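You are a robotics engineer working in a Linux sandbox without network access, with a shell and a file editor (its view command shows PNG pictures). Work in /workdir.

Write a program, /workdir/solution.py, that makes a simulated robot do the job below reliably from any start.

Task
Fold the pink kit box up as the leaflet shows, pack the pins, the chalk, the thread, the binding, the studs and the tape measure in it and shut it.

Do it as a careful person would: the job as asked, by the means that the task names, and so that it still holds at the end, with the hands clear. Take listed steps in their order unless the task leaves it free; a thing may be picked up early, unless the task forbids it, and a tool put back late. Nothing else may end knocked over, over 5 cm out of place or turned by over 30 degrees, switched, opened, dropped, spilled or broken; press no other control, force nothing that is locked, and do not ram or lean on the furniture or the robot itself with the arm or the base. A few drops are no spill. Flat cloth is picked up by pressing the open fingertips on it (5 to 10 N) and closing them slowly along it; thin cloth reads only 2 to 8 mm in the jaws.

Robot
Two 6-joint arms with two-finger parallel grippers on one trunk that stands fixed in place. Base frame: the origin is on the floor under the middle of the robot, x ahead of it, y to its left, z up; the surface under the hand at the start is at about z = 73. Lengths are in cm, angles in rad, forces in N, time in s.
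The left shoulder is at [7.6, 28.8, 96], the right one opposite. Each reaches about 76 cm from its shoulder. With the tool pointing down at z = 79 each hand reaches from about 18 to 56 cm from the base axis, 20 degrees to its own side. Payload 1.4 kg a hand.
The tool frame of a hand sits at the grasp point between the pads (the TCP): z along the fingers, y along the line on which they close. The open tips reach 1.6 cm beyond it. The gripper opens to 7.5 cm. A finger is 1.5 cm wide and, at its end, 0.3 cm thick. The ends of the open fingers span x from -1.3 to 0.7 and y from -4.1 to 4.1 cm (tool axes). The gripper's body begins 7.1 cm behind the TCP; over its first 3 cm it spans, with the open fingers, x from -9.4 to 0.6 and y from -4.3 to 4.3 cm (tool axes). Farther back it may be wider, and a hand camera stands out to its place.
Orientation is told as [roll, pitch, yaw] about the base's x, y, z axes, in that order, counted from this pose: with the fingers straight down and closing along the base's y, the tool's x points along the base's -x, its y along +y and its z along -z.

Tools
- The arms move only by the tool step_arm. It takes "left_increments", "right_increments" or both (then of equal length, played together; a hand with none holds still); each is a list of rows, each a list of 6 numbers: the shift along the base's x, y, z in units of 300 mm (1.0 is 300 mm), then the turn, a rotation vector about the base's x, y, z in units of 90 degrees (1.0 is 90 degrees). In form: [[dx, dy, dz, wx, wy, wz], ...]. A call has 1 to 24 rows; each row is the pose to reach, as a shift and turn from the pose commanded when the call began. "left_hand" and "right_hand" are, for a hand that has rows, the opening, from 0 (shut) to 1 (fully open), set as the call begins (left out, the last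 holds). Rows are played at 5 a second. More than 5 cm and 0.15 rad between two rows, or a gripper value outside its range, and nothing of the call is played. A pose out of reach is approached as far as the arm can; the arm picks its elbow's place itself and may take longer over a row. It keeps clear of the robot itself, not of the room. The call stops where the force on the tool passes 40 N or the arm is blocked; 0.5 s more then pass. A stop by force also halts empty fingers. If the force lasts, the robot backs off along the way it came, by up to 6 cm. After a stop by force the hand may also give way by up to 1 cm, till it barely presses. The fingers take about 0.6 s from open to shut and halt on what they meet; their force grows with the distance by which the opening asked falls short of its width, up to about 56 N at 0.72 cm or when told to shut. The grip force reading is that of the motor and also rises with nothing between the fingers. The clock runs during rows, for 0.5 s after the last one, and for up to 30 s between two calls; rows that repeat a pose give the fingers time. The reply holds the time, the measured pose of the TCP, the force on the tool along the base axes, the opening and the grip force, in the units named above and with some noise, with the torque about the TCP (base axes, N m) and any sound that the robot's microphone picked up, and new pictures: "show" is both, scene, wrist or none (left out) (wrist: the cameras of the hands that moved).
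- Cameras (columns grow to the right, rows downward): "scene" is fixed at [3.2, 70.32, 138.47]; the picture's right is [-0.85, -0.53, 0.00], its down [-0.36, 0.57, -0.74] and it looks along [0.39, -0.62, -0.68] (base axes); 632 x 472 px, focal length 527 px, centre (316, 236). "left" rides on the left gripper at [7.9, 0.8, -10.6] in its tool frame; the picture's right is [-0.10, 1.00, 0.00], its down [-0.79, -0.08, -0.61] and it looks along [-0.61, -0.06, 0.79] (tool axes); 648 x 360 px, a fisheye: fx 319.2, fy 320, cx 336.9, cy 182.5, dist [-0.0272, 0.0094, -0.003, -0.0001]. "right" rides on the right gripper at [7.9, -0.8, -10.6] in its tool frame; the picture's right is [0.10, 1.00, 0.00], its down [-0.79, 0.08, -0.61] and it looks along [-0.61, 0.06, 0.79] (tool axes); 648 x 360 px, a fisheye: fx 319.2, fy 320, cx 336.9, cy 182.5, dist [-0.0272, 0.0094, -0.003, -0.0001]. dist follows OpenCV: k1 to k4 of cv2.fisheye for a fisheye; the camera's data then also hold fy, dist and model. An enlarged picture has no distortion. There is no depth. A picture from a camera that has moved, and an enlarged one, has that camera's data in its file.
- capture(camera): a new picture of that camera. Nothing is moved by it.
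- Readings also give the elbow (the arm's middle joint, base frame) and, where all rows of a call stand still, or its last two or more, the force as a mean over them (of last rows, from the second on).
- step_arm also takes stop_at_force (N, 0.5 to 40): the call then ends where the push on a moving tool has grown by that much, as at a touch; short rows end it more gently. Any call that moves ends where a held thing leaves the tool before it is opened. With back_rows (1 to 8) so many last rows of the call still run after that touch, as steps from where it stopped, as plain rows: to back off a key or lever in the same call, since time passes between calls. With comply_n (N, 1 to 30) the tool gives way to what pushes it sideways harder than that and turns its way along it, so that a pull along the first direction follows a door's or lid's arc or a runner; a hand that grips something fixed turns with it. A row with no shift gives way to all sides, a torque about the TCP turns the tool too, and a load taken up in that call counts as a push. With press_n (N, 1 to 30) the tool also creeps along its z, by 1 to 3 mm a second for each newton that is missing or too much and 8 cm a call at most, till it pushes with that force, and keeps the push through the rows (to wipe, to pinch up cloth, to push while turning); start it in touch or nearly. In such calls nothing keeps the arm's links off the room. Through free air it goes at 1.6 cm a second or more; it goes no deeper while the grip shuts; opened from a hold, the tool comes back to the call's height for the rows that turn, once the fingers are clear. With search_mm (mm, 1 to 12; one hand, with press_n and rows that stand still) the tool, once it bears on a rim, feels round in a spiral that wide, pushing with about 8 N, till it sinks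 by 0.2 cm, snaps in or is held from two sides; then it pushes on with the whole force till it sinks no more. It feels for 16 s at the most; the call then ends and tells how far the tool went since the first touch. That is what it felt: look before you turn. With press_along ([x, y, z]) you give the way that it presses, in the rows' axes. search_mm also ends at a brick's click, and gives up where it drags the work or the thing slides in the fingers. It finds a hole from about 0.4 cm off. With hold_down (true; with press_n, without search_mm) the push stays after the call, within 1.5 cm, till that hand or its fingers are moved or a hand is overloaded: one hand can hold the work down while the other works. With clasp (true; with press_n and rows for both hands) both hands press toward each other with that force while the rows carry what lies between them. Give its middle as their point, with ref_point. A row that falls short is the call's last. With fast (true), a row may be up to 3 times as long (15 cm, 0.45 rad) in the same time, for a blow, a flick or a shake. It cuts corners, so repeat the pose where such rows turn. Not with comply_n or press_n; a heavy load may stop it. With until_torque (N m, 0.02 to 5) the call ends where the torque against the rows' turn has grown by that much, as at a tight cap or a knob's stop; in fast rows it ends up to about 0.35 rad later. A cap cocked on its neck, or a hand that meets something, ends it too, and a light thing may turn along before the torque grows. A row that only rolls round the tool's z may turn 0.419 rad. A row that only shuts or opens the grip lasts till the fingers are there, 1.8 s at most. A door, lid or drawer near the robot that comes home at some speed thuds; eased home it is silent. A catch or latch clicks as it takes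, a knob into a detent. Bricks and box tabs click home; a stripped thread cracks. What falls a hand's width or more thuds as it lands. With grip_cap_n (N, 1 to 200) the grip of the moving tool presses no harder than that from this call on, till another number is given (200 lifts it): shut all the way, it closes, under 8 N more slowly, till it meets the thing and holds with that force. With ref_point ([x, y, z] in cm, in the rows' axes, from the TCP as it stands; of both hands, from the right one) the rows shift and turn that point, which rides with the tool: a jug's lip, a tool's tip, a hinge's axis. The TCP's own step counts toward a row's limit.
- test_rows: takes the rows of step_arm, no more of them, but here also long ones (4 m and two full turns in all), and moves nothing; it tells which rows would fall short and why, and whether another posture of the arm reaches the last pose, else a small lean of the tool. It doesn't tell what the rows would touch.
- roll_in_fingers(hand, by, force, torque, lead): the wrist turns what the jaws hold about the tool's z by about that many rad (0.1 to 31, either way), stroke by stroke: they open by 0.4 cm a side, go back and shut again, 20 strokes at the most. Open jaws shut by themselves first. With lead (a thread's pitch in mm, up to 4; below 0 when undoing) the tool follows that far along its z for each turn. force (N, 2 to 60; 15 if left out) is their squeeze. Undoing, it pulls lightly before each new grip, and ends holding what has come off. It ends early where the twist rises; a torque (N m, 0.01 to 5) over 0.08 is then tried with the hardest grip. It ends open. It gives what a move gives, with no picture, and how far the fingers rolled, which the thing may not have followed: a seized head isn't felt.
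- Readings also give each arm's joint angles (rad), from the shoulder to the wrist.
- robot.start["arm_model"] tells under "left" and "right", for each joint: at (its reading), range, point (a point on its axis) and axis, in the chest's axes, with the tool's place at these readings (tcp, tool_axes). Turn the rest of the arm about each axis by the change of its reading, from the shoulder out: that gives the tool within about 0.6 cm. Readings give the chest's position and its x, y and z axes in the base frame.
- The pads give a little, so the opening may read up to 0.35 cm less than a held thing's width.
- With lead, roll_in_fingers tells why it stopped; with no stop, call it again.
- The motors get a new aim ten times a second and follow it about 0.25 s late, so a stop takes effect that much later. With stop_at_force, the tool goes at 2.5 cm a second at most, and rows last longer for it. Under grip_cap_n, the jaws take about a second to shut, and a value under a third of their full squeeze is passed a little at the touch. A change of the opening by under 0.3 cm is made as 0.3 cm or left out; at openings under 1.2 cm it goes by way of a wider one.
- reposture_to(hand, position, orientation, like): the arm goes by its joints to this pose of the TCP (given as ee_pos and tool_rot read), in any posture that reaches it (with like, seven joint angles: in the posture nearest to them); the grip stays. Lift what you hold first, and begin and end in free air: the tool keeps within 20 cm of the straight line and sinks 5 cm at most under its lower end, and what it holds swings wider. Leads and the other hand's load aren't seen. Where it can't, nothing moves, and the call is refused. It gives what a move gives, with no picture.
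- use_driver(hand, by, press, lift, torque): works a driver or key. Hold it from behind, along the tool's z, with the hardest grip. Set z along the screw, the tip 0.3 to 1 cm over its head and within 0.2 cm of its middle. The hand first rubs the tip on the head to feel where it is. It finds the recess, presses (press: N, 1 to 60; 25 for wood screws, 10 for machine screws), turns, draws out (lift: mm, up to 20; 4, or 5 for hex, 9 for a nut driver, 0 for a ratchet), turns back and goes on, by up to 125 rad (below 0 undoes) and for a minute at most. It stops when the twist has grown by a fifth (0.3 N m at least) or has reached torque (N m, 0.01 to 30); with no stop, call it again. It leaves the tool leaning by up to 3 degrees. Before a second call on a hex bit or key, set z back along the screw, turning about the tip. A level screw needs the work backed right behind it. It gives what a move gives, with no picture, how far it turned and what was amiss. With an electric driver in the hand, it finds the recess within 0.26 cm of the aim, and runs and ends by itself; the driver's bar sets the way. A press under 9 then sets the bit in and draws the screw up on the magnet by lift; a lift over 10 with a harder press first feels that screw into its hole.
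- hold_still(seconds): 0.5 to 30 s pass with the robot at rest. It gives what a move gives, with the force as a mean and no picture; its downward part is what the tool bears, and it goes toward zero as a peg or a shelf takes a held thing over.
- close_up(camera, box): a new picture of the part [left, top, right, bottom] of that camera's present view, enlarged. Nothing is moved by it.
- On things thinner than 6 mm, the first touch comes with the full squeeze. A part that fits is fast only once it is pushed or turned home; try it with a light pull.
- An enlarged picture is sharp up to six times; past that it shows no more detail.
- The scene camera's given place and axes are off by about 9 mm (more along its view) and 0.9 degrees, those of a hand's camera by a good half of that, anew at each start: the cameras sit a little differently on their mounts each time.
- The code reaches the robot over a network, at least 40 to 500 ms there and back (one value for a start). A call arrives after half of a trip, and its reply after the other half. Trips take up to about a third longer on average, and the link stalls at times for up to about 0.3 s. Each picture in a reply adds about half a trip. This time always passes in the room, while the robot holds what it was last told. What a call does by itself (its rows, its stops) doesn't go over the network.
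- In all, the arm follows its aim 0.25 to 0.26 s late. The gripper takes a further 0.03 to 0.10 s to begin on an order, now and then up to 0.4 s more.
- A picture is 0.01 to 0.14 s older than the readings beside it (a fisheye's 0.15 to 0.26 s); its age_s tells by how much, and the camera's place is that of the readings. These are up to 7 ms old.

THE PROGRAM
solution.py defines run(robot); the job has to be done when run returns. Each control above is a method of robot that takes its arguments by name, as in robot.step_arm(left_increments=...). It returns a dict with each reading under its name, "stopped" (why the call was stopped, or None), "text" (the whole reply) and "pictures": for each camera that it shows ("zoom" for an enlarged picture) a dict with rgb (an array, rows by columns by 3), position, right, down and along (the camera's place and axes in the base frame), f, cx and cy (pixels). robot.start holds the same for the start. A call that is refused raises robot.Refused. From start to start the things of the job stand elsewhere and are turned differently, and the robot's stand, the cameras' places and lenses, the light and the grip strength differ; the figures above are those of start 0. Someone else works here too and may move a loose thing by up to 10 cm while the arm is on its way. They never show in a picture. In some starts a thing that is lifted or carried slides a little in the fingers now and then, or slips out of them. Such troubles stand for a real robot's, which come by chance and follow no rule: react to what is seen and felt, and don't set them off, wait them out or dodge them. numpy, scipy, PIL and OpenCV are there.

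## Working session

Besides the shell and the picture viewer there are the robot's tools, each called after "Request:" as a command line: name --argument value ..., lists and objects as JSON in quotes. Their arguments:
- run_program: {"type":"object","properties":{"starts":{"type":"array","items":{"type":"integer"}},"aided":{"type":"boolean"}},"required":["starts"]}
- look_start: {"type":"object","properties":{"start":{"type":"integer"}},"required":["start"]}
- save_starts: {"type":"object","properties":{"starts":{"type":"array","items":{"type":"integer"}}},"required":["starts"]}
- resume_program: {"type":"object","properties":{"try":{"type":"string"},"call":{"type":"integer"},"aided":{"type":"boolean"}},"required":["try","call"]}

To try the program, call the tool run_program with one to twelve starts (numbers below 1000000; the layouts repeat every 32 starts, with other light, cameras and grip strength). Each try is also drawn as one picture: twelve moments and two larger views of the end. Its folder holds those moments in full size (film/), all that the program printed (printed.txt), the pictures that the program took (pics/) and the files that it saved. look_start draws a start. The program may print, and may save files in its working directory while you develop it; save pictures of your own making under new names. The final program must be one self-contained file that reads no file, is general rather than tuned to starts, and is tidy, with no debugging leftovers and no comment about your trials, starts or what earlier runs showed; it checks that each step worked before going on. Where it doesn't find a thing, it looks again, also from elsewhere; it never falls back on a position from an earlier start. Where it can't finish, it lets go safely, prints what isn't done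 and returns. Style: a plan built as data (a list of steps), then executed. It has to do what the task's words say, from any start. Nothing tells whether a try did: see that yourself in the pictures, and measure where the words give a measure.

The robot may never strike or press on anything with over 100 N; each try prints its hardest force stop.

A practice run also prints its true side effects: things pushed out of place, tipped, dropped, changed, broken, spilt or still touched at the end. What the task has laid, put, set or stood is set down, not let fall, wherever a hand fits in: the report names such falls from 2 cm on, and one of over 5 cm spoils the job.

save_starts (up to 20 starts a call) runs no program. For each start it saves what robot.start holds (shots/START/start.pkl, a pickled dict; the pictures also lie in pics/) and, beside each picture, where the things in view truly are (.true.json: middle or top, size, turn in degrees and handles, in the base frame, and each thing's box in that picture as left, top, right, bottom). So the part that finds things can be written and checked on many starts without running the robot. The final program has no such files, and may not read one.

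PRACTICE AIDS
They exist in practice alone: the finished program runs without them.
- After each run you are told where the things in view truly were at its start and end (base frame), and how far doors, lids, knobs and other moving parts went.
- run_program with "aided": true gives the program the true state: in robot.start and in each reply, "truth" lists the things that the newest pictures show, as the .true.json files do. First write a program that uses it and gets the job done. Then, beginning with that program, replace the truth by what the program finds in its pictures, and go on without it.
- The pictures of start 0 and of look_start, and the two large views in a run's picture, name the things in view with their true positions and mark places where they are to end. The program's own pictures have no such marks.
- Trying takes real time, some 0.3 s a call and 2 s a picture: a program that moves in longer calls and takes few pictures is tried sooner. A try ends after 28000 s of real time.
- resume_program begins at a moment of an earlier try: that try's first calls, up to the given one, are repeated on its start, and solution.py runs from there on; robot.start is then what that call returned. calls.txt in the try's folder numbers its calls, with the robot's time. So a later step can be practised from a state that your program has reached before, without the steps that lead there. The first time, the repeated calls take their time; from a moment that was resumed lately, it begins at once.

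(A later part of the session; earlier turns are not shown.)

```bash
cd /workdir; cat src/g_site.py
```

```text
# ---------------------------------------------------------------- hands on the card

@dataclass(frozen=True)
class Section:
    """An upright plane across a crease, in the box's frame: u runs outward from the origin, v up from the table.

    The jaws close within this plane, the camera is on one side of it, and the tool may be pitched out of it.
    """
    origin: tuple
    outward: tuple
    facing: int = 1
    pitch: float = 0

    @classmethod
    def across(cls, crease, facing, pitch=0, along=0.0):
        """At a crease of the flat blank, shifted along it toward the camera's side."""
        panel = BLANK[crease]
        return cls(tuple(panel.hinge + along * facing * np.array(panel.outward)[::-1] * (-1, 1)), panel.outward, facing, pitch)

    def vector(self, uv):
        return np.array((*self.outward, 0.0)) * uv[0] + UP * uv[1]

    def tip(self, uv, tilt, off=0.0, force=(0, 0), bearing=None):
        """The wrist tilted outward, and at uv the point between the fingertips, or that off cm farther out.

        The force acts there too, unless bearing says how far out it does.
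        """
        axes = axes_of(self.vector(-polar(90 - tilt)), self.facing * np.cross(UP, self.vector((1, 0)))) @ rot(Y, self.pitch)
        place = (*self.origin, 0) + self.vector(uv - off * polar(-tilt)) - TIP * axes[:, 2]
        outer = axes[:, 1] @ self.vector(polar(-tilt))
        return Aim(pose(place, axes), self.vector(force), np.array([0, outer * (off if bearing is None else bearing), TIP]))

    def grip(self, angle, radius, press=0):
        """Holding by its faces a flap that stands at this angle, and pressing its crease onto the table."""
        aim = self.tip((0, CARD / 2) + radius * polar(angle), 90 - angle, force=(0, -press))
        return replace(aim, point=((*self.origin, 0) - aim.pose[:3, 3]) @ aim.pose[:3, :3])


@dataclass(frozen=True)
class Grasp:
    """The left hand taking a flap of this length, at rest at this angle, by its faces."""
    section: Section
    length: float
    rest: float

    @property
    def tilt(self):
        return float(np.clip(66 - self.rest, 0, 40))

    @property
    def overlap(self):
        lowest = 0.45 + 0.75 * abs(np.sin(np.radians(self.section.pitch)))
        return min(2.2, (self.length * polar(self.rest)[1] - lowest) / polar(self.tilt)[0])

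    @property
    def radius(self):
        return self.length - self.overlap - 0.3 * min(1, abs(90 - self.tilt - self.rest) / 28)

    def scoop(self, out, width=3.3):
        """The outer finger reaching under the flap's edge, so far out from it."""
        tip = self.length * polar(self.rest) - self.overlap * polar(90 - self.tilt) + (0.15 + out, 0)
        return self.section.tip(tip, self.tilt, width / 2)

    def at(self, angle, press=0):
        return self.section.grip(angle, self.radius, press)

    def above(self):
        return self.scoop(1.1).backed(6)

    def aims(self):
        return [self.above(), self.scoop(1.1), self.at(90 - self.tilt, 4)]

    def take(self, rig):
        """From above, close the jaws on the flap."""
        if self.overlap < 0.4:
            raise Trouble('the flap lies too flat')
        rig.follow('left', [self.scoop(1.1).backed(3)], pace=1.5, width=3.3, free=True)
        rig.follow('left', [self.scoop(1.1), self.scoop(0.1)], pace=0.7)
        rig.follow('left', [self.scoop(0.1, 1.5)], width=1.5, cap=40)
        rig.follow('left', [self.at(90 - self.tilt)], pace=0.6, width=0, rest=4)
        if not 0.05 < rig.width('left') < 0.7:
            raise Trouble('the flap is not between the jaws')

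    def swing(self, rig, start, end):
        rig.follow('left', [self.at(angle, 5) for angle in np.linspace(start, end, int(abs(end - start) / 6) + 2)])

    def let_go(self, rig, angle, rest):
        """Open as far as the flap springs back from this angle, and draw off it."""
        rig.follow('left', [self.at(angle)], pace=0.8)
        rig.grip('left', max(3, 2 * self.length * abs(polar(angle - rest)[1]) + 1.2), rest=3)
        rig.follow('left', [self.at(angle).backed(6)], pace=2, rest=2)


PITCHES = 0, 10, -10, 20, -20, 30, -30


# ---------------------------------------------------------------- where to work

EASY, FIT = 2.0, 0.7
# The share of an aim's force that must be reached; the right hand only holds down.
NEEDED = {'left': 1.0, 'right': 0.68}
LIFTED = 17


@dataclass(frozen=True)
class Way:
    """A way to do a step: its choice, the aims in the box's frame that the hands must reach, and its drawback.

    With points to hold, the right hand presses the box down at one of them, in a stance found for the purpose.
    With the poses of the card's panels, a wrist that comes low has to keep clear of them,
    and they have to keep out of the room that is wanted: balls (x, y, z, radius) in the base frame.
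    """
    choice: object
    left: list = ()
    right: list = ()
    drawback: float = 0
    hold: list = ()
    stance: Aim = None
    card: np.ndarray = None
    room: list = ()


class Site(Rig):
    """The rig, with the means to judge where the box should lie and to bring it there."""

    def __init__(self, robot):
        super().__init__(robot)
        self.tries = Counter()

    def lenience(self, step):
        """The degrees by which a fold may fall short, once doing it again has not helped."""
        return 3 * max(0, self.tries[step] - 1)

    def ease(self, hand, aim):
        """How comfortably an arm takes up each of a stack of aims; below 0 it cannot."""
        errors = self.belief.x[SLOT[hand]]

        def gap_as_read(q):
            return trunk_gap(hand, twisted(chain(hand, q)[0], np.r_[-errors[10:13], 0, 0, 0]))

        q = joints(hand, aim.pose) - errors[:6]
        ease = 10 * joint_room(q)
        near = ease > 0
        aim = replace(aim, pose=aim.pose[near], force=np.broadcast_to(aim.force, (len(near), 3))[near])
        limits = [ease[near], gap_as_read(q[near]) - 0.8, self.room_gap(balls(hand, aim.pose), BALLS[:, 3]) + 1]
        if aim.force.any():
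            q, lean = aim.leaning(hand)
            limits += [10 * joint_room(q - errors[:6]) + 0.7, gap_as_read(q - errors[:6]) - 0.3, MAX_LEAN + 0.7 - NEEDED[hand] * lean]
        ease[near] = np.min(limits, 0)
        return ease

    def wrist_ease(self, hand, T, frames, card):
        """How well the wrist's motor clears the table, the surroundings and the card, with the box at each of the frames."""
        motor = motor_balls(hand, *chain(hand, joints(hand, T))[1:])
        local = carried(np.linalg.inv(frames), motor)
        gaps = np.minimum(card_gap(card, local), local[..., 2]).min(-1) - MOTOR
        return np.minimum(gaps - 0.5, self.room_gap(motor, MOTOR))

    def rate(self, way, frames, bar=0):
        """The least ease along a way, for the box lying at each of the frames; exact only where above the bar."""
        rating = np.full(len(frames), EASY)
        if len(way.hold):
            rating = np.minimum(rating, (68 - norm((carried(frames, way.hold) - SHOULDER['right'])[..., :2]).min(-1)) / 4)
        if len(way.room):
            rating = np.minimum(rating, (card_gap(way.card, carried(np.linalg.inv(frames), way.room[:, :3])) - way.room[:, 3]).min(-1))
        for hand in HANDS:
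            for aim in getattr(way, hand)[::-1]:
                alive = rating > bar
                if alive.any():
                    rating[alive] = np.minimum(rating[alive], self.ease(hand, aim.within(frames[alive])))
                    if way.card is not None and aim.pose[2, 2] > -0.75:
                        alive = rating > bar
                        rating[alive] = np.minimum(rating[alive], self.wrist_ease(hand, frames[alive] @ aim.pose, frames[alive], way.card))
        return rating

    def rate_best(self, ways, frames):
        """For each of the frames, the rating of the best of these ways, less its drawback; 0 if none will do."""
        best = np.zeros(len(frames))
        for way in ways:
            best = np.maximum(best, (1 - way.drawback) * self.rate(way, frames, best / (1 - way.drawback)))
        return best

    def find_stance(self, way, angles, frame):
        """How well the right hand can hold the box down clear of the card and the left arm, and the aim for it."""
        which, swing, tilt, roll = np.array(list(product(range(len(way.hold)), range(-60, 61, 20), range(10, 60, 9),
                                                         range(-120, 121, 30)))).T
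        tips = carried(frame, way.hold)[which]
        ahead = tips - SHOULDER['right']
        ahead = np.c_[polar(np.degrees(np.arctan2(ahead[:, 1], ahead[:, 0])) + swing), 0 * swing]
        axes = axes_of(ahead * polar(tilt)[:, 1:] - UP * polar(tilt)[:, :1], -ahead) @ rot(UP, roll[:, None])
        aim = Aim(pose(tips - TIP * axes[..., 2], axes), -14 * UP)
        rating = np.minimum(self.ease('right', aim), self.ease('right', aim.shifted(8 * UP)))
        for refused in self.refused:
            rating[norm(balls('right', aim.pose) - balls('right', refused)).max(-1) < 5] = 0
        alive = np.flatnonzero(rating > 0)
        poses = np.linalg.inv(frame) @ aim.pose
        rating[alive] = np.minimum(rating[alive], 1.3 * (body_gap(poses[alive], angles, 0) - 0.5))
        gap = np.where(rating > 0, 6.0, 0)
        for left in way.left:
            alive = np.flatnonzero(gap > 0)
            pressing = chain('right', replace(aim, pose=aim.pose[alive]).command('right'))[0]
            gap[alive] = np.minimum(gap[alive], arms_gap('right', np.array([aim.pose[alive], pressing]), frame @ left.pose).min(0))
        rating = np.minimum(rating, gap / 2)
        best = np.argmax(np.minimum(rating, 1.3) + gap / 8 - tilt / 200 - 0.03 * which - 9 * (rating <= 0))
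        return rating[best], Aim(poses[best])

    def choose(self, ways, frame):
        """The best of these ways for the box lying there, and its rating."""
        rated = [((1 - way.drawback) * self.rate(way, frame[None])[0], way) for way in ways]
        best = 0, None
        for rating, way in sorted(rated, key=lambda pair: -pair[0])[:3]:
            if rating > best[0] and len(way.hold):
                ease, stance = self.find_stance(way, self.belief.angles, frame)
                rating, way = min(rating, ease), replace(way, stance=stance)
            if rating > best[0]:
                best = rating, way
        return best

    def leeway(self, spots):
        """For the box at each of the spots: its gap to the surroundings, or its want of support."""
        rim = rim_points(fold(self.belief.angles))
        hull = cv2.convexHull(rim[:, :2].astype(np.float32))[:, 0]
        outline = np.r_[rim[::20], np.c_[hull, 0 * hull[:, 0]]]
        floor = np.c_[np.r_[[(0, 0)], BLANK['floor'].outline], np.zeros(5)]
        strays = [norm(PLANE[..., :2] - spot[:2]) - 5 for name, (spot, foot) in self.things.items() if not foot and name not in self.packed]
        clear = np.min([self.room.to_board, self.room.to_tall, norm(PLANE[..., :2]) - 14, *strays], 0)
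        return np.concatenate([np.minimum(lookup(clear, carried(frames, outline)).min(-1),
                                          (lookup(self.room.to_edge, carried(frames, floor)) - (7, -3, -3, -3, -3)).min(-1))
                               for frames in map(lying, np.array_split(spots, 40))])

    def approach(self, hand, aim, width, way):
        """Fly to an aim over the box and look from there; follow the box if it has moved."""
        if not self.arms[OTHER[hand]].aim.force.any():
            self.park(OTHER[hand])
        for _ in range(3):
            self.fly(hand, aim.within(self.frame).pose, width, floor=3)
            shift = self.look(hand)
            if shift > 1 and self.rate(way, self.frame[None])[0] <= 0:
                raise Trouble('the box has moved out of reach')
            if shift < 2:
                return
        raise Trouble('the box does not lie still')

    def hold_down(self, way, force):
        """Press the box onto the table with the right hand's shut fingers."""
        self.approach('right', way.stance.shifted(8 * UP), 0, way)
        self.follow('right', [way.stance.shifted(3 * UP), way.stance.shifted(1.8 * UP)], pace=1.8, free=True)
        try:
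            self.follow('right', [way.stance, replace(way.stance, force=-force * UP)], pace=0.5)
        except Halted:
            if norm((self.local('right') - way.stance.pose)[:3, 3]) > 3:
                raise
            self.move('right', [Aim(self.tool('right'), -0.75 * force * UP)], pace=0.5)

    def rehearse(self, way):
        """Ask the robot whether the left arm can go this way beside the right one."""
        aims = [replace(aim, pose=self.belief.read_tool('left', aim.pose)) for aim in (aim.within(self.frame) for aim in way.left)]
        commands = np.array([chain('left', aim.command('left'))[0] for aim in aims])
        if 'other arm' in self.call('test_rows', left_increments=as_rows(self.arms['left'].command, commands))['text']:
            raise Trouble('the arms would meet')

    def lift_holder(self, way):
        """Lift the right hand off the card, as high as the left arm leaves room for."""
        aims = [way.stance.shifted(height * UP) for height in range(3, 9)]
        clear = arms_gap('right', self.frame @ stacked(aims[1:]), self.tool('left')) > 2
        self.follow('right', [way.stance, aims[clear.cumprod().sum()]], pace=2)

    def handles(self):
        """The ways to move the box: by a side that stands up, or else by the fingertips pressed on its floor."""
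        angles, ways = self.belief.angles, []
        for side, facing, pitch in product(('left side', 'right side'), (1, -1), PITCHES):
            grasp = Grasp(Section.across(side, facing, pitch, 1), WALL, angles[side])
            if grasp.rest > LIFTED and body_gap(grasp.at(90).pose, angles, CARD, [side]) > 0.6:
                ways.append(Way((side, grasp), [grasp.at(90).backed(6), grasp.at(90)], drawback=abs(pitch) / 100))
        if max(angles['left side'], angles['right side']) < 45:
            for y, turn in product((-5, 5), range(0, 360, 90)):
                drag = Section((0, y), tuple(polar(turn))).tip((0, CARD), 0, force=(0, -9))
                ways.append(Way(None, [drag.shifted(7 * UP), drag], drawback=0.5))
        return ways

    def routes(self, handles):
        """A grid of free spots, and the cheapest route to each: nodes count the spots unheld, then held by each handle."""
        here = self.belief.spot
        offsets = np.stack(np.meshgrid(np.arange(-40, 41, 2), np.arange(-60, 61, 2), np.arange(-180, 180, 6), indexing='ij'), -1)
        spots, away = here + offsets, norm(offsets * (1, 1, 0.4))
        inside = (away == 0) | (spots[..., 0] > 18) & (norm(spots[..., :2] - SHOULDER['left'][:2]) < 66)
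        leeway = np.full(inside.shape, -np.inf)
        leeway[inside] = self.leeway(spots[inside])
        free = leeway > np.minimum(1.0, leeway[away == 0] - 0.8 + 0.15 * away)
        index = np.where(free, np.cumsum(free).reshape(free.shape) - 1, -1)
        spots, leeway, frames, count, start = spots[free], leeway[free], lying(spots[free]), free.sum(), index[away == 0][0]

        def links(starts, ends, efforts):
            return sparse.csr_matrix((efforts * np.ones(len(starts)), (starts, ends)), (count, count))

        moves = [m for m in product((-1, 0, 1), repeat=3) if m > (0, 0, 0)]
        padded = np.pad(np.pad(index, ((1, 1), (1, 1), (0, 0)), constant_values=-1), ((0, 0), (0, 0), (1, 1)), 'wrap')
        pairs = [np.c_[np.arange(count), np.roll(padded, np.negative(m), (0, 1, 2))[1:-1, 1:-1, 1:-1][free],
                       np.full(count, round(10 * norm(np.array(m) * (2, 2, 1.5))))] for m in moves]
        a, b, length = np.concatenate([pair[pair[:, 1] >= 0] for pair in pairs], dtype=np.int32).T
        blocks = [[links([], [], 0)] * (len(handles) + 1) for _ in range(len(handles) + 1)]
        for layer, way in enumerate(handles, 1):
            ease = self.rate(way, frames)
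            strain = 1 + 2 * way.drawback + 2 * np.maximum(0, 2.5 - leeway) + np.maximum(0, 1.5 - ease)
            ok = (ease[a] > 0.4) & (ease[b] > 0.4) & (bool(way.choice) | (spots[a, 2] == spots[b, 2]))
            stops = np.flatnonzero(ease > 0.4)
            takes = stops[self.rate(Way(None, way.choice[1].aims() if way.choice else []), frames[stops]) > 0.25]
            slides = links(a[ok], b[ok], length[ok] / 40 * (strain[a[ok]] + strain[b[ok]]))
            blocks[layer][layer], blocks[layer][0] = slides + slides.T, links(stops, stops, 1)
            blocks[0][layer] = links(takes, takes, 60 if way.choice else 120)
        cost, came = dijkstra(sparse.bmat(blocks, 'csr'), indices=start, return_predecessors=True)
        return spots, cost[:count] + 8 * np.maximum(0, 3 - leeway) + 20 * np.maximum(0, FRONT + 1 - spots[:, 0]), came

    def best_spot(self, spots, cost, steps):
        """The worth and number of the spot that suits the first of these steps, and as many of the next as may be."""
        frames, angles = lying(spots), self.belief.angles
        ways, alive = steps[0].ways(self, angles), np.flatnonzero(np.isfinite(cost))
        worth = np.full(len(spots), -np.inf)
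        worth[alive] = -cost[alive]
        for k, step in enumerate(steps[:6]):
            rating = self.rate_best(step.ways(self, angles), frames[alive])
            worth[alive] += np.interp(rating, (0, FIT, EASY), (0, 70, 90)) if k else np.interp(rating, (0, FIT, EASY), (-600, 0, 90))
            worth[alive[rating <= 0]] -= 0 if k else np.inf
            alive, angles = alive[rating > 0.5 * FIT], {**angles, **step.outcome}
        best = -np.inf, None
        for _ in range(25):
            spot = worth.argmax()
            if worth[spot] <= best[0]:
                break
            shortfall = self.rate_best(ways, frames[[spot]])[0] - self.choose(ways, frames[spot])[0]
            if shortfall < self.rate_best(ways, frames[[spot]])[0] and worth[spot] - 150 * shortfall > best[0]:
                best = worth[spot] - 150 * shortfall, spot
            worth[norm(np.c_[spots[:, :2] - spots[spot, :2], wrap(spots[:, 2] - spots[spot, 2]) / 3]) < 5] = -np.inf
        return best

    def first_leg(self, steps):
        """The handle and the spots for the first part of the way to a better place, or nothing if there is none."""
        handles = self.handles()
        spots, cost, came = self.routes(handles)
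        nodes = [self.best_spot(spots, cost, steps)[1]]
        if nodes[0] is None:
            raise Trouble('there is no place at which it can be done')
        while came[nodes[-1]] >= 0:
            nodes.append(came[nodes[-1]])
        layers, places = np.divmod(nodes[-2::-1], len(spots))
        if len(layers):
            path = spots[places[:layers.argmin()]]
            path[:, 2] = np.unwrap(path[:, 2], period=360)
            path[1:-1] = (path[:-2] + path[1:-1] + path[2:]) / 3
            return handles[layers[0] - 1], path

    def slide(self, handle, path):
        """Slide the box over the table through these spots."""
        planned = self.belief.spot.copy()
        side, grasp = handle.choice or (None, None)
        self.approach('left', grasp.above() if grasp else handle.left[0], 3.3 if grasp else 6, handle)
        shift = self.belief.spot - planned
        if norm(shift * (1, 1, 0.3)) > 2:
            return
        frames = lying(path + np.linspace(1, 0, len(path))[:, None] * shift)
        if grasp:
            grasp = replace(grasp, rest=self.belief.angles[side])
            grasp.take(self)
            grasp.swing(self, 90 - grasp.tilt, 90)
            self.move('left', [grasp.at(90, 0.5).within(T) for T in frames], pace=2)
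            self.belief.expect_spot(path[-1])
            self.belief.expect({side: max(grasp.rest, 50)}, 4)
            grasp.let_go(self, 90, self.belief.angles[side])
        else:
            above, drag = handle.left
            self.follow('left', [drag.shifted(1.2 * UP), drag.shifted(0), drag], pace=0.5)
            pulls = 4 * unit(np.diff(frames[:, :3, 3], axis=0))
            self.move('left', [replace(drag.within(T), force=drag.force + pull) for T, pull in zip(frames[1:], pulls)], pace=1, rest=2)
            self.belief.expect_spot(path[-1], 2)
            self.follow('left', [drag.shifted(0), above], pace=1.5)
        self.look('left', 'scene')

    def prepare(self, steps):
        """Bring the box to where the first of these steps can be done, and return the way to do it."""
        for _ in range(7):
            rating, way = self.choose(steps[0].ways(self, self.belief.angles), self.frame)
            leg = rating < FIT and self.first_leg(steps)
            if not leg:
                break
            self.slide(*leg)
        if way is None:
            raise Trouble('the box does not lie where it can be worked on')
        return way
```

```bash
cd /workdir; cat src/i_pack.py; cat src/j_lid.py
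```

```text
# ---------------------------------------------------------------- packing

CARRY = 6.2
CANTS = 0, 4, -4, 7, -7, 10, -10, 13, -13


@dataclass(frozen=True)
class Hold:
    """A hand's jaws across a thing's narrow side, or turned from that; pitched about the line they close on, canted across it."""
    hand: str
    pitch: float = 0
    turn: float = 0
    cant: float = 0

    @property
    def clearance(self):
        """How high above what the thing lies on the lowest point of the open fingers is to be."""
        return 0.35 - 0.025 * abs(self.cant)

    def around(self, spot, foot):
        level = axes_of(-UP, np.array([*polar(spot[2] + self.turn), 0]))
        axes = level @ rot(X, self.cant) @ rot(Y, self.pitch)
        tip = np.array([*spot[:2], foot + self.clearance + 0.0105 * abs(self.pitch) + 0.058 * abs(self.cant)])
        return Aim(pose(tip + polar(self.pitch) @ (0.35, 0.8) * level[:, 0] - TIP * axes[:, 2], axes))


@dataclass(frozen=True)
class Load:
    """A thing in a hand: the aim at which it was picked up, and the opening at which the jaws hold it."""
    name: str
    hand: str
    pick: Aim
    width: float

    def check(self, rig):
        if rig.width(self.hand) < self.width - 1:
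            rig.load = None
            rig.hunt(self.name)
            raise Trouble(f'the {self.name} slipped out')

    def plumb(self, rig, height):
        """The aim straight above or below the hand, so much higher than where the thing was picked up."""
        here = Aim(rig.tool(self.hand))
        return here.shifted((self.pick.pose[2, 3] + height - here.pose[2, 3]) * UP)

    def bring(self, rig, put):
        """Lift the thing and carry it to above an aim."""
        rig.move(self.hand, [self.plumb(rig, CARRY)], pace=2)
        self.check(rig)
        rig.fly(self.hand, put.shifted(CARRY * UP).pose, floor=3)
        self.check(rig)

    def set_down(self, rig, put):
        rig.move(self.hand, [put.shifted(2.2 * UP)], pace=1.5, free=True)
        rig.move(self.hand, [put], pace=0.6)
        self.check(rig)
        rig.grip(self.hand, self.width + 1)
        rig.load = None
        rig.move(self.hand, [put.shifted(CARRY * UP)], pace=2, rest=2)

    def put_back(self, rig):
        """Set the thing down where it was picked up, or failing that right below the hand."""
        for _ in range(2):
            with suppress(Trouble):
                self.bring(rig, self.pick)
                self.set_down(rig, self.pick)
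            if not rig.load:
                return
        self.set_down(rig, self.plumb(rig, 0))


@dataclass(frozen=True)
class Handling(Step):
    """What is common to the steps that pick a thing up and set it down."""
    name: str
    tries = 8

    def span(self, hold):
        return THINGS[self.name].size[hold.turn % 180 == 0]

    def pick(self, rig, hold):
        spot, foot = rig.things[self.name]
        return hold.around(spot, TABLE + foot)

    def finger_room(self, rig, hold):
        """The gap to the other things where the fingers go down beside this one."""
        half = self.span(hold) / 2
        faces = carried(lying(rig.things[self.name][0] + (0, 0, hold.turn)), list(product((-1.5, 0, 1.5), (half, -half), [0])))
        return min(THINGS[name].gap(spot, faces).min() for name, (spot, _) in rig.things.items() if name != self.name)

    def opening(self, rig, hold):
        return min(JAWS, self.span(hold) + np.clip(self.finger_room(rig, hold) - 0.3, 0.9, 2.6))

    def pick_ease(self, rig, hold):
        """How well the hand reaches the thing, clear of the other things, the surroundings and the box."""
        hand, aim = hold.hand, self.pick(rig, hold)
        poses = stacked([aim, aim.shifted(CARRY * UP)])
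        ease = min(10 * joint_room(joints(hand, poses) - rig.belief.x[SLOT[hand][:6]]).min(), trunk_gap(hand, poses).min() - 0.8)
        if ease <= 0:
            return ease
        skin = gripper_skin(6.6)
        points = carried(aim.pose, skin[:, :3])
        lowest = (points[:, 2] - skin[:, 3]).min() - TABLE - rig.things[self.name][1] - 1.9
        tall = (lookup(rig.room.to_tall, balls(hand, aim.pose)) - BALLS[:, 3]).min() + 1
        card = (card_gap(rig.belief.frames(), points) - skin[:, 3]).min()
        return min(ease, 3 * lowest, tall, 3 * card, max(0.1, self.finger_room(rig, hold) - 0.7))

    def best_hold(self, rig, hand, pitch, turn_by):
        """The ease of the best hold at this pitch, and that hold."""
        holds = [Hold(hand, pitch, turn, cant) for turn, cant in product(range(0, 360, 30 if THINGS[self.name].round else turn_by), CANTS)]
        return max(((min(self.pick_ease(rig, hold), 1.5) * (1 - abs(hold.cant) / 20), hold) for hold in holds), key=lambda pair: pair[0])

    def moved(self, rig, old):
        return norm((rig.things[self.name][0] - old) * (1, 1, 0.06))

    def hover(self, rig, hold):
        """Bring the open hand over the thing, following it if it has moved."""
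        def go_over():
            rig.park(OTHER[hold.hand])
            rig.fly(hold.hand, self.pick(rig, hold).shifted(CARRY * UP).pose, self.opening(rig, hold), floor=3)

        for _ in range(3):
            go_over()
            old = rig.things[self.name][0]
            in_view = rig.locate(self.name, hold.hand)
            if self.pick_ease(rig, hold) <= self.least_ease:
                raise Trouble(f'the {self.name} lay elsewhere')
            if self.moved(rig, old) < 2:
                if not in_view:
                    go_over()
                return
        raise Trouble(f'the {self.name} does not lie still')

    def straddle(self, rig, hold):
        """Lower the open jaws round the thing, feel for what it lies on, and return the aim just above that."""
        hand = hold.hand
        for attempt in range(3):
            self.hover(rig, hold)
            pick, old = self.pick(rig, hold), rig.things[self.name][0]
            rig.move(hand, [pick.shifted(2.5 * UP)], pace=2, width=self.opening(rig, hold), free=True)
            rig.move(hand, [pick.shifted(-1.3 * UP)], pace=0.8, rest=2)
            rise = (rig.tool(hand) - pick.pose)[2] @ (0, 0, TIP, 1) + hold.clearance
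            rig.move(hand, [pick.shifted(rise * UP)], pace=1)
            in_view = rig.spot_thing(self.name, [rig.view(hand)], 0.45)
            if rise < 0.9 + 0.2 * attempt and self.moved(rig, old) < 1.2 + 0.3 * attempt and (in_view or attempt):
                return pick.shifted(rise * UP)
            rig.move(hand, [pick.shifted(CARRY * UP)], pace=2)
        raise Trouble(f'the fingers do not get down beside the {self.name}')

    def take(self, rig, hold):
        """Close the jaws on the thing, and return it as the hand's load."""
        hand, pick = hold.hand, self.straddle(rig, hold)
        rig.grip(hand, 0, cap=22, rest=6)
        width = rig.width(hand)
        if abs(width + 0.15 - self.span(hold)) > 0.8:
            rig.grip(hand, width + 1 if width > 1 else 0)
            rig.move(hand, [pick.shifted(CARRY * UP)], pace=2)
            raise Trouble(f'the jaws did not close on the {self.name}')
        rig.load = Load(self.name, hand, pick, width)
        return rig.load


@dataclass(frozen=True)
class Pack(Handling):
    """Pick a thing up and set it down at its place in the box."""
    least_ease = 0.15

    def __str__(self):
        return f'packing the {self.name}'

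    def done(self, rig):
        return self.name in rig.packed

    def each_way(self, rig, angles):
        for hand, pitch in product(HANDS[::-1], (0, 10, -12, -24)):
            ease, hold = self.best_hold(rig, hand, pitch, 180)
            for yaw in (90, -90):
                put = Hold(hand, pitch).around((*THINGS[self.name].slot, yaw), CARD + 0.1)
                if ease > 0.3 and body_gap(put.pose, angles, THINGS[self.name].size[1] + 0.9) > 0.1:
                    yield Way(hold, **{hand: [put.shifted(CARRY * UP), put]}, drawback=min(0.6, abs(pitch) / 100 + 0.3 * (1.5 - ease)))

    def ways(self, rig, angles):
        return list(self.each_way(rig, angles))

    def perform(self, rig, way):
        hand, slot = way.choice.hand, THINGS[self.name].slot
        put = getattr(way, hand)[-1]
        load = self.take(rig, way.choice)
        load.bring(rig, put.within(rig.frame))
        rig.look(hand)
        load.set_down(rig, put.within(rig.frame))
        rig.things[self.name] = np.array([*carried(rig.frame, [(*slot, 0)])[0, :2], rig.belief.spot[2] + 90]), CARD
        rig.packed[self.name] = np.array([*slot, 90])
        rig.look(hand)
        rig.locate(self.name, hand, 0.6)


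@dataclass(frozen=True)
class Fetch(Handling):
    """Move a thing to a handier place on the table, if no hold that reaches it would fit into the box."""
    least_ease = 0

    def __str__(self):
        return f'fetching the {self.name}'

    def done(self, rig):
        return self.name in rig.packed or any(Pack(self.name).each_way(rig, rig.belief.angles))

    def free_spots(self, rig):
        """Spots between where the board and the blank lay at first, and so surely on the table, clear of the other things."""
        places = PLANE[::4, ::4].reshape(-1, 3)
        others = [norm(places[:, :2] - spot[:2]) - 8 for name, (spot, _) in rig.things.items() if name != self.name]
        gap = np.min([lookup(rig.room.to_unproven, places) - 6, lookup(rig.room.to_board, places) - 5, *others], 0)
        return np.array([(*place[:2], yaw) for place in places[gap > 0] for yaw in range(-180, 180, 15)])

    def ways(self, rig, angles):
        spots, ways = self.free_spots(rig), []
        away = norm(spots[:, :2] - rig.things[self.name][0][:2])

        def reach(hold):
            put = hold.around((0, 0, 0), 0.1).within(lying(spots))
            return np.minimum(rig.ease(hold.hand, put), rig.ease(hold.hand, put.shifted(CARRY * UP)))

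        again = np.max([reach(Hold(hand, 0, turn)) for hand, turn in product(HANDS, (0, 180))], 0)
        for hand in HANDS:
            ease, hold = max((self.best_hold(rig, hand, pitch, 90) for pitch in (0, -12, -24, -32, -38, -42, -45)), key=lambda pair: pair[0])
            open_spots = (np.minimum(again, reach(replace(hold, cant=0))) > 1) & (ease > 0)
            while open_spots.any():
                k = np.where(open_spots, away, np.inf).argmin()
                put = replace(hold, cant=0).around(spots[k], TABLE + 0.1)
                room = np.r_[np.c_[arm_balls(hand, put.pose), ARM_RADII], [(*spots[k, :2], TABLE, 7)]]
                ways.append(Way((hold, spots[k], put), drawback=(1.5 - ease) / 4 + away[k] / 300, card=fold(angles), room=room))
                open_spots &= norm(spots[:, :2] - spots[k, :2]) > 5
        return ways or [Way(None)]

    def perform(self, rig, way):
        if not way.choice:
            rig.hunt(self.name)
            raise Trouble(f'the {self.name} seemed out of reach')
        hold, spot, put = way.choice
        load = self.take(rig, hold)
        load.bring(rig, put)
        load.set_down(rig, put)
        rig.things[self.name] = spot, 0
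        rig.locate(self.name, hold.hand)


# ---------------------------------------------------------------- shutting the lid

def lid_point(total, along=LID):
    """A point on the lid, as (y, z) of the box, when lid and back wall share this angle as they do of themselves."""
    return (HALF_WIDTH, CARD / 2) + WALL * polar(np.interp(total, (0, 60, 105), (0, 48, 90))) + along * polar(total)


def lid_angles(total):
    wall = float(np.interp(total, (0, 60, 105), (0, 48, 90)))
    return {'back wall': wall, 'lid': total - wall}


def behind(facing, x=0):
    return Section((x, 0), (0, 1), facing)


def before(facing, x=0):
    return Section((x, 0), (0, -1), facing)


@dataclass(frozen=True)
class CreaseLid(Step):
    """Lift the lid by its flap, then push it upright from behind, while the other hand presses on what is packed."""
    tries = 3
    outcome = {'back wall': 50, 'lid': 15}
    halfway = [lid_angles(total) for total in (0, 25, 50, 75)]

    def __str__(self):
        return 'raising the back wall'

    def done(self, rig):
        return rise(rig.belief.angles, 'lid') >= 55

    @staticmethod
    def lifting(grasp, total):
        flap = total + grasp.rest + 4
        return replace(grasp.section, origin=(0, 0)).tip(lid_point(total) + grasp.radius * polar(flap), 90 - flap)

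    @staticmethod
    def pushing(section, total, back=0.0):
        """The flank of the shut fingers against the lid's edge, their tips well behind the lid."""
        tilt = np.interp(total, (16, 40, 100, 180), (15, 25, 35, 10))
        flank, depth = max(total, 109 - tilt), np.interp(total, (16, 25, 85, 120), (4.5, 5.7, 3.4, 4))
        return section.tip(lid_point(total) - depth * polar(flank) + (0.4 + back) * polar(flank - 90), tilt)

    def ways(self, rig, angles):
        """Only such as leave the box where it can be shut, for it is hard to move once the lid is up."""
        ways = []
        for shut, pitch in product(Shut().ways(rig, angles), (0, 15, -15, 30, -30)):
            section = shut.choice[0]
            grasp = Grasp(Section.across('lid flap', section.facing, pitch), FLAP, angles['lid flap'])
            aims = [self.pushing(section, 20, 1.5), self.pushing(section, 120), self.pushing(section, 62, 3).backed(6),
                    self.lifting(grasp, 66)]
            press = before(-section.facing, THINGS['studs'].slot[0]).tip((-THINGS['studs'].slot[1], 2.1), 28, force=(0, -10))
            if body_gap(stacked(grasp.aims()), angles, CARD, ['lid', 'lid flap']).min() > 0.1:
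                ways.append(Way((section, grasp), shut.left + grasp.aims() + aims, shut.right + [press.shifted(7 * UP), press],
                                abs(pitch) / 100, stance=press.shifted(0)))
        return ways

    def perform(self, rig, way):
        section = way.choice[0]
        rig.hold_down(way, 10)
        if rise(rig.belief.angles, 'lid') < 16:
            self.lift(rig, way)
        total = rise(rig.belief.angles, 'lid')
        if total < 16:
            raise Trouble('the lid has not come up')
        start = self.pushing(section, total, 1.5)
        rig.fly('left', start.shifted(9 * UP + 2 * Y).within(rig.frame).pose, 0)
        rig.follow('left', [start.shifted(3 * UP + Y), start], pace=2, free=True)
        rig.follow('left', [self.pushing(section, angle) for angle in np.linspace(total, 120, 24)], pace=1)
        rig.wait(12)
        rig.follow('left', [self.pushing(section, angle) for angle in np.linspace(120, 62, 10)], pace=2)
        rig.follow('left', [self.pushing(section, 62, 3), self.pushing(section, 62, 3).backed(6)], pace=2)
        rig.lift_holder(way)
        rig.belief.expect(self.outcome, 8)
        rig.look('right', 'scene', doubts=[lid_angles(total)])

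    def lift(self, rig, way):
        rig.approach('left', way.choice[1].above(), 3.3, way)
        grasp = replace(way.choice[1], rest=rig.belief.angles['lid flap'])
        grasp.take(rig)
        rig.follow('left', [self.lifting(grasp, total) for total in np.linspace(0, 66, 12)])
        rig.wait(15)
        rig.follow('left', [self.lifting(grasp, total) for total in np.linspace(66, 30, 6)])
        rig.grip('left', 3)
        rig.follow('left', [self.lifting(grasp, 30).backed(6)], pace=2, rest=2)
        rig.belief.expect(lid_angles(28))
        rig.look('left', 'scene', doubts=[lid_angles(0)])


@dataclass(frozen=True)
class Shut(Step):
    """The left hand brings the lid over; the right straddles its front edge, bends the flap in and presses it home."""
    tries = 4
    outcome = {'back wall': 89, 'lid': 91, 'lid flap': 86}
    SPRUNG = [{'back wall': wall, 'lid': lid, 'lid flap': 50} for wall, lid in ((55, 48), (83, 62), (86, 78))]
    halfway = [outcome, *SPRUNG, lid_angles(75), lid_angles(100)]
    KEPT = 153
    # The lid's and the flap's angle, and how far down the flap the outer fingertip is.
    TUCK = (66, 66, 3.4), (66, 82, 3.2), (66, 96, 3), (67, 106, 2.9), (69, 109, 2.8), (73, 108, 2.8), (78, 107, 2.7)

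    def __str__(self):
        return 'shutting the lid'

    def done(self, rig):
        return rise(rig.belief.angles, 'lid') > 173

    @staticmethod
    def keeping(section, total, force=0):
        """The open jaws with one tip on the lid and the other behind the back wall."""
        tip = lid_point(total, 6.3) + 0.4 * polar(total - 90)
        tilt = min(52, np.degrees(np.arccos(min(1, (8.55 - tip[0]) / JAWS)))) if total > 120 else 52
        return section.tip(tip, tilt, -JAWS / 2, force * polar(total + 90))

    @staticmethod
    def on_lid(lid, back=2.5):
        return (-HALF_WIDTH, WALL + CARD / 2) + (LID - back) * polar(90 - lid) + CARD / 2 * polar(180 - lid)

    def pressing(self, section, lid, tilt, width):
        return section.tip(self.on_lid(lid), tilt, -width / 2)

    def straddling(self, section, lid, flap, radius):
        """One fingertip on the lid and the other on the flap: the aim and the opening."""
        tip = self.on_lid(lid, 0) + radius * polar(90 - lid - flap) + CARD / 2 * (polar(180 - lid - flap) - polar(180 - lid))
        across = tip - self.on_lid(lid)
        return section.tip(tip, -np.degrees(np.arctan2(across[1], across[0])), norm(across) / 2), norm(across)

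    def ways(self, rig, angles):
        ways = []
        for facing in (1, -1):
            back, front = behind(facing), before(-facing, facing)
            left = [self.keeping(back, 50).backed(12), self.keeping(back, 50), self.keeping(back, 110, 4), self.keeping(back, self.KEPT, 4)]
            right = [front.tip((10.3, 9), 50), front.tip((8.5, 3.9), 50), self.pressing(front, 54, 15, JAWS).shifted(3 * UP),
                     self.straddling(front, *self.TUCK[3])[0], self.pressing(front, 94, 0, 5)]
            ways.append(Way((back, front), left, right))
        return ways

    def perform(self, rig, way):
        back, front = way.choice
        self.bring_over(rig, way)
        self.tuck(rig, front)
        rig.wait(15)
        kept, pressed = self.keeping(back, self.KEPT), self.pressing(front, 91, 0, rig.width('right'))
        rig.follow('left', [kept.shifted(Y + 2 * UP), kept.shifted(4 * Y + 9 * UP)], pace=1.5)
        rig.follow('right', [pressed.shifted(3 * UP), pressed.shifted(13 * UP - 3 * Y)], pace=1.5)
        rig.wait(5)
        rig.belief.expect(self.outcome, 4)
        rig.belief.loosen(0.5, 1, 0)
        rig.look('right', 'left', 'scene', doubts=self.SPRUNG)

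    def bring_over(self, rig, way):
        """Push the lid over, with the right hand's fingers before the front wall so that the box does not slide."""
        back, front = way.choice
        rig.approach('right', way.right[0], 0, way)
        rig.follow('right', [front.tip((10.3, 3.9), 50)], pace=2, free=True)
        rig.follow('right', [way.right[1]], pace=0.7)
        total = min(rise(rig.belief.angles, 'lid') - 6, 130)
        rig.fly('left', self.keeping(back, total).backed(12).within(rig.frame).pose, JAWS)
        rig.follow('left', [self.keeping(back, total)], pace=1.5)
        rig.follow('left', [self.keeping(back, angle, np.interp(angle, (65, 100), (0, 3))) for angle in np.linspace(total, self.KEPT, 24)])
        rig.follow('right', [front.tip((12.3, 5), 50), front.tip((16.3, 14), 30)], pace=2)
        rig.follow('right', [way.right[2].shifted(-6 * Y), way.right[2]], width=JAWS, free=True)
        rig.belief.expect({'back wall': 90, 'lid': self.KEPT - 90})
        rig.look('right', 'scene')

    def tuck(self, rig, front):
        """The box gives way with the left hand's tip behind it, and the right hand makes up for that and for its own lag."""
        lag = 0 * UP

        def steer(aim, width):
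            give = carried(rig.local('left'), [(0, s * JAWS / 2, TIP) for s in (1, -1)])[:, 1].max() + 0.1 - HALF_WIDTH
            aim = aim.shifted(np.clip(give, 0, 2) * Y)
            rig.follow('right', [aim.shifted(lag)], pace=0.5, width=width, cap=200, rest=2)
            miss = (aim.pose - rig.local('right'))[:3, 3]
            lag[:] = np.clip(lag + 0.9 * miss, -2, 2)
            return -miss[2]

        rig.follow('right', [self.pressing(front, lid, tilt, JAWS) for lid, tilt in np.linspace((54, 15), (66, 10), 4)], pace=1.5)
        steer(*self.straddling(front, 66, min(rig.belief.angles['lid flap'], 60) - 10, 3.5))
        for stage in self.TUCK:
            aim, width = self.straddling(front, *stage)
            steer(aim, width)
        if steer(*self.straddling(front, 82, 101, 1.8)) > 0.9:
            raise Trouble('the flap has come down on the front wall')
        lag[:] = 0
        for lid, tilt, width in ((85, 8, 3.6), (88, 0, 5), (91, 0, 5), (91, 0, 5)):
            steer(self.pressing(front, lid, tilt, width), width)
```

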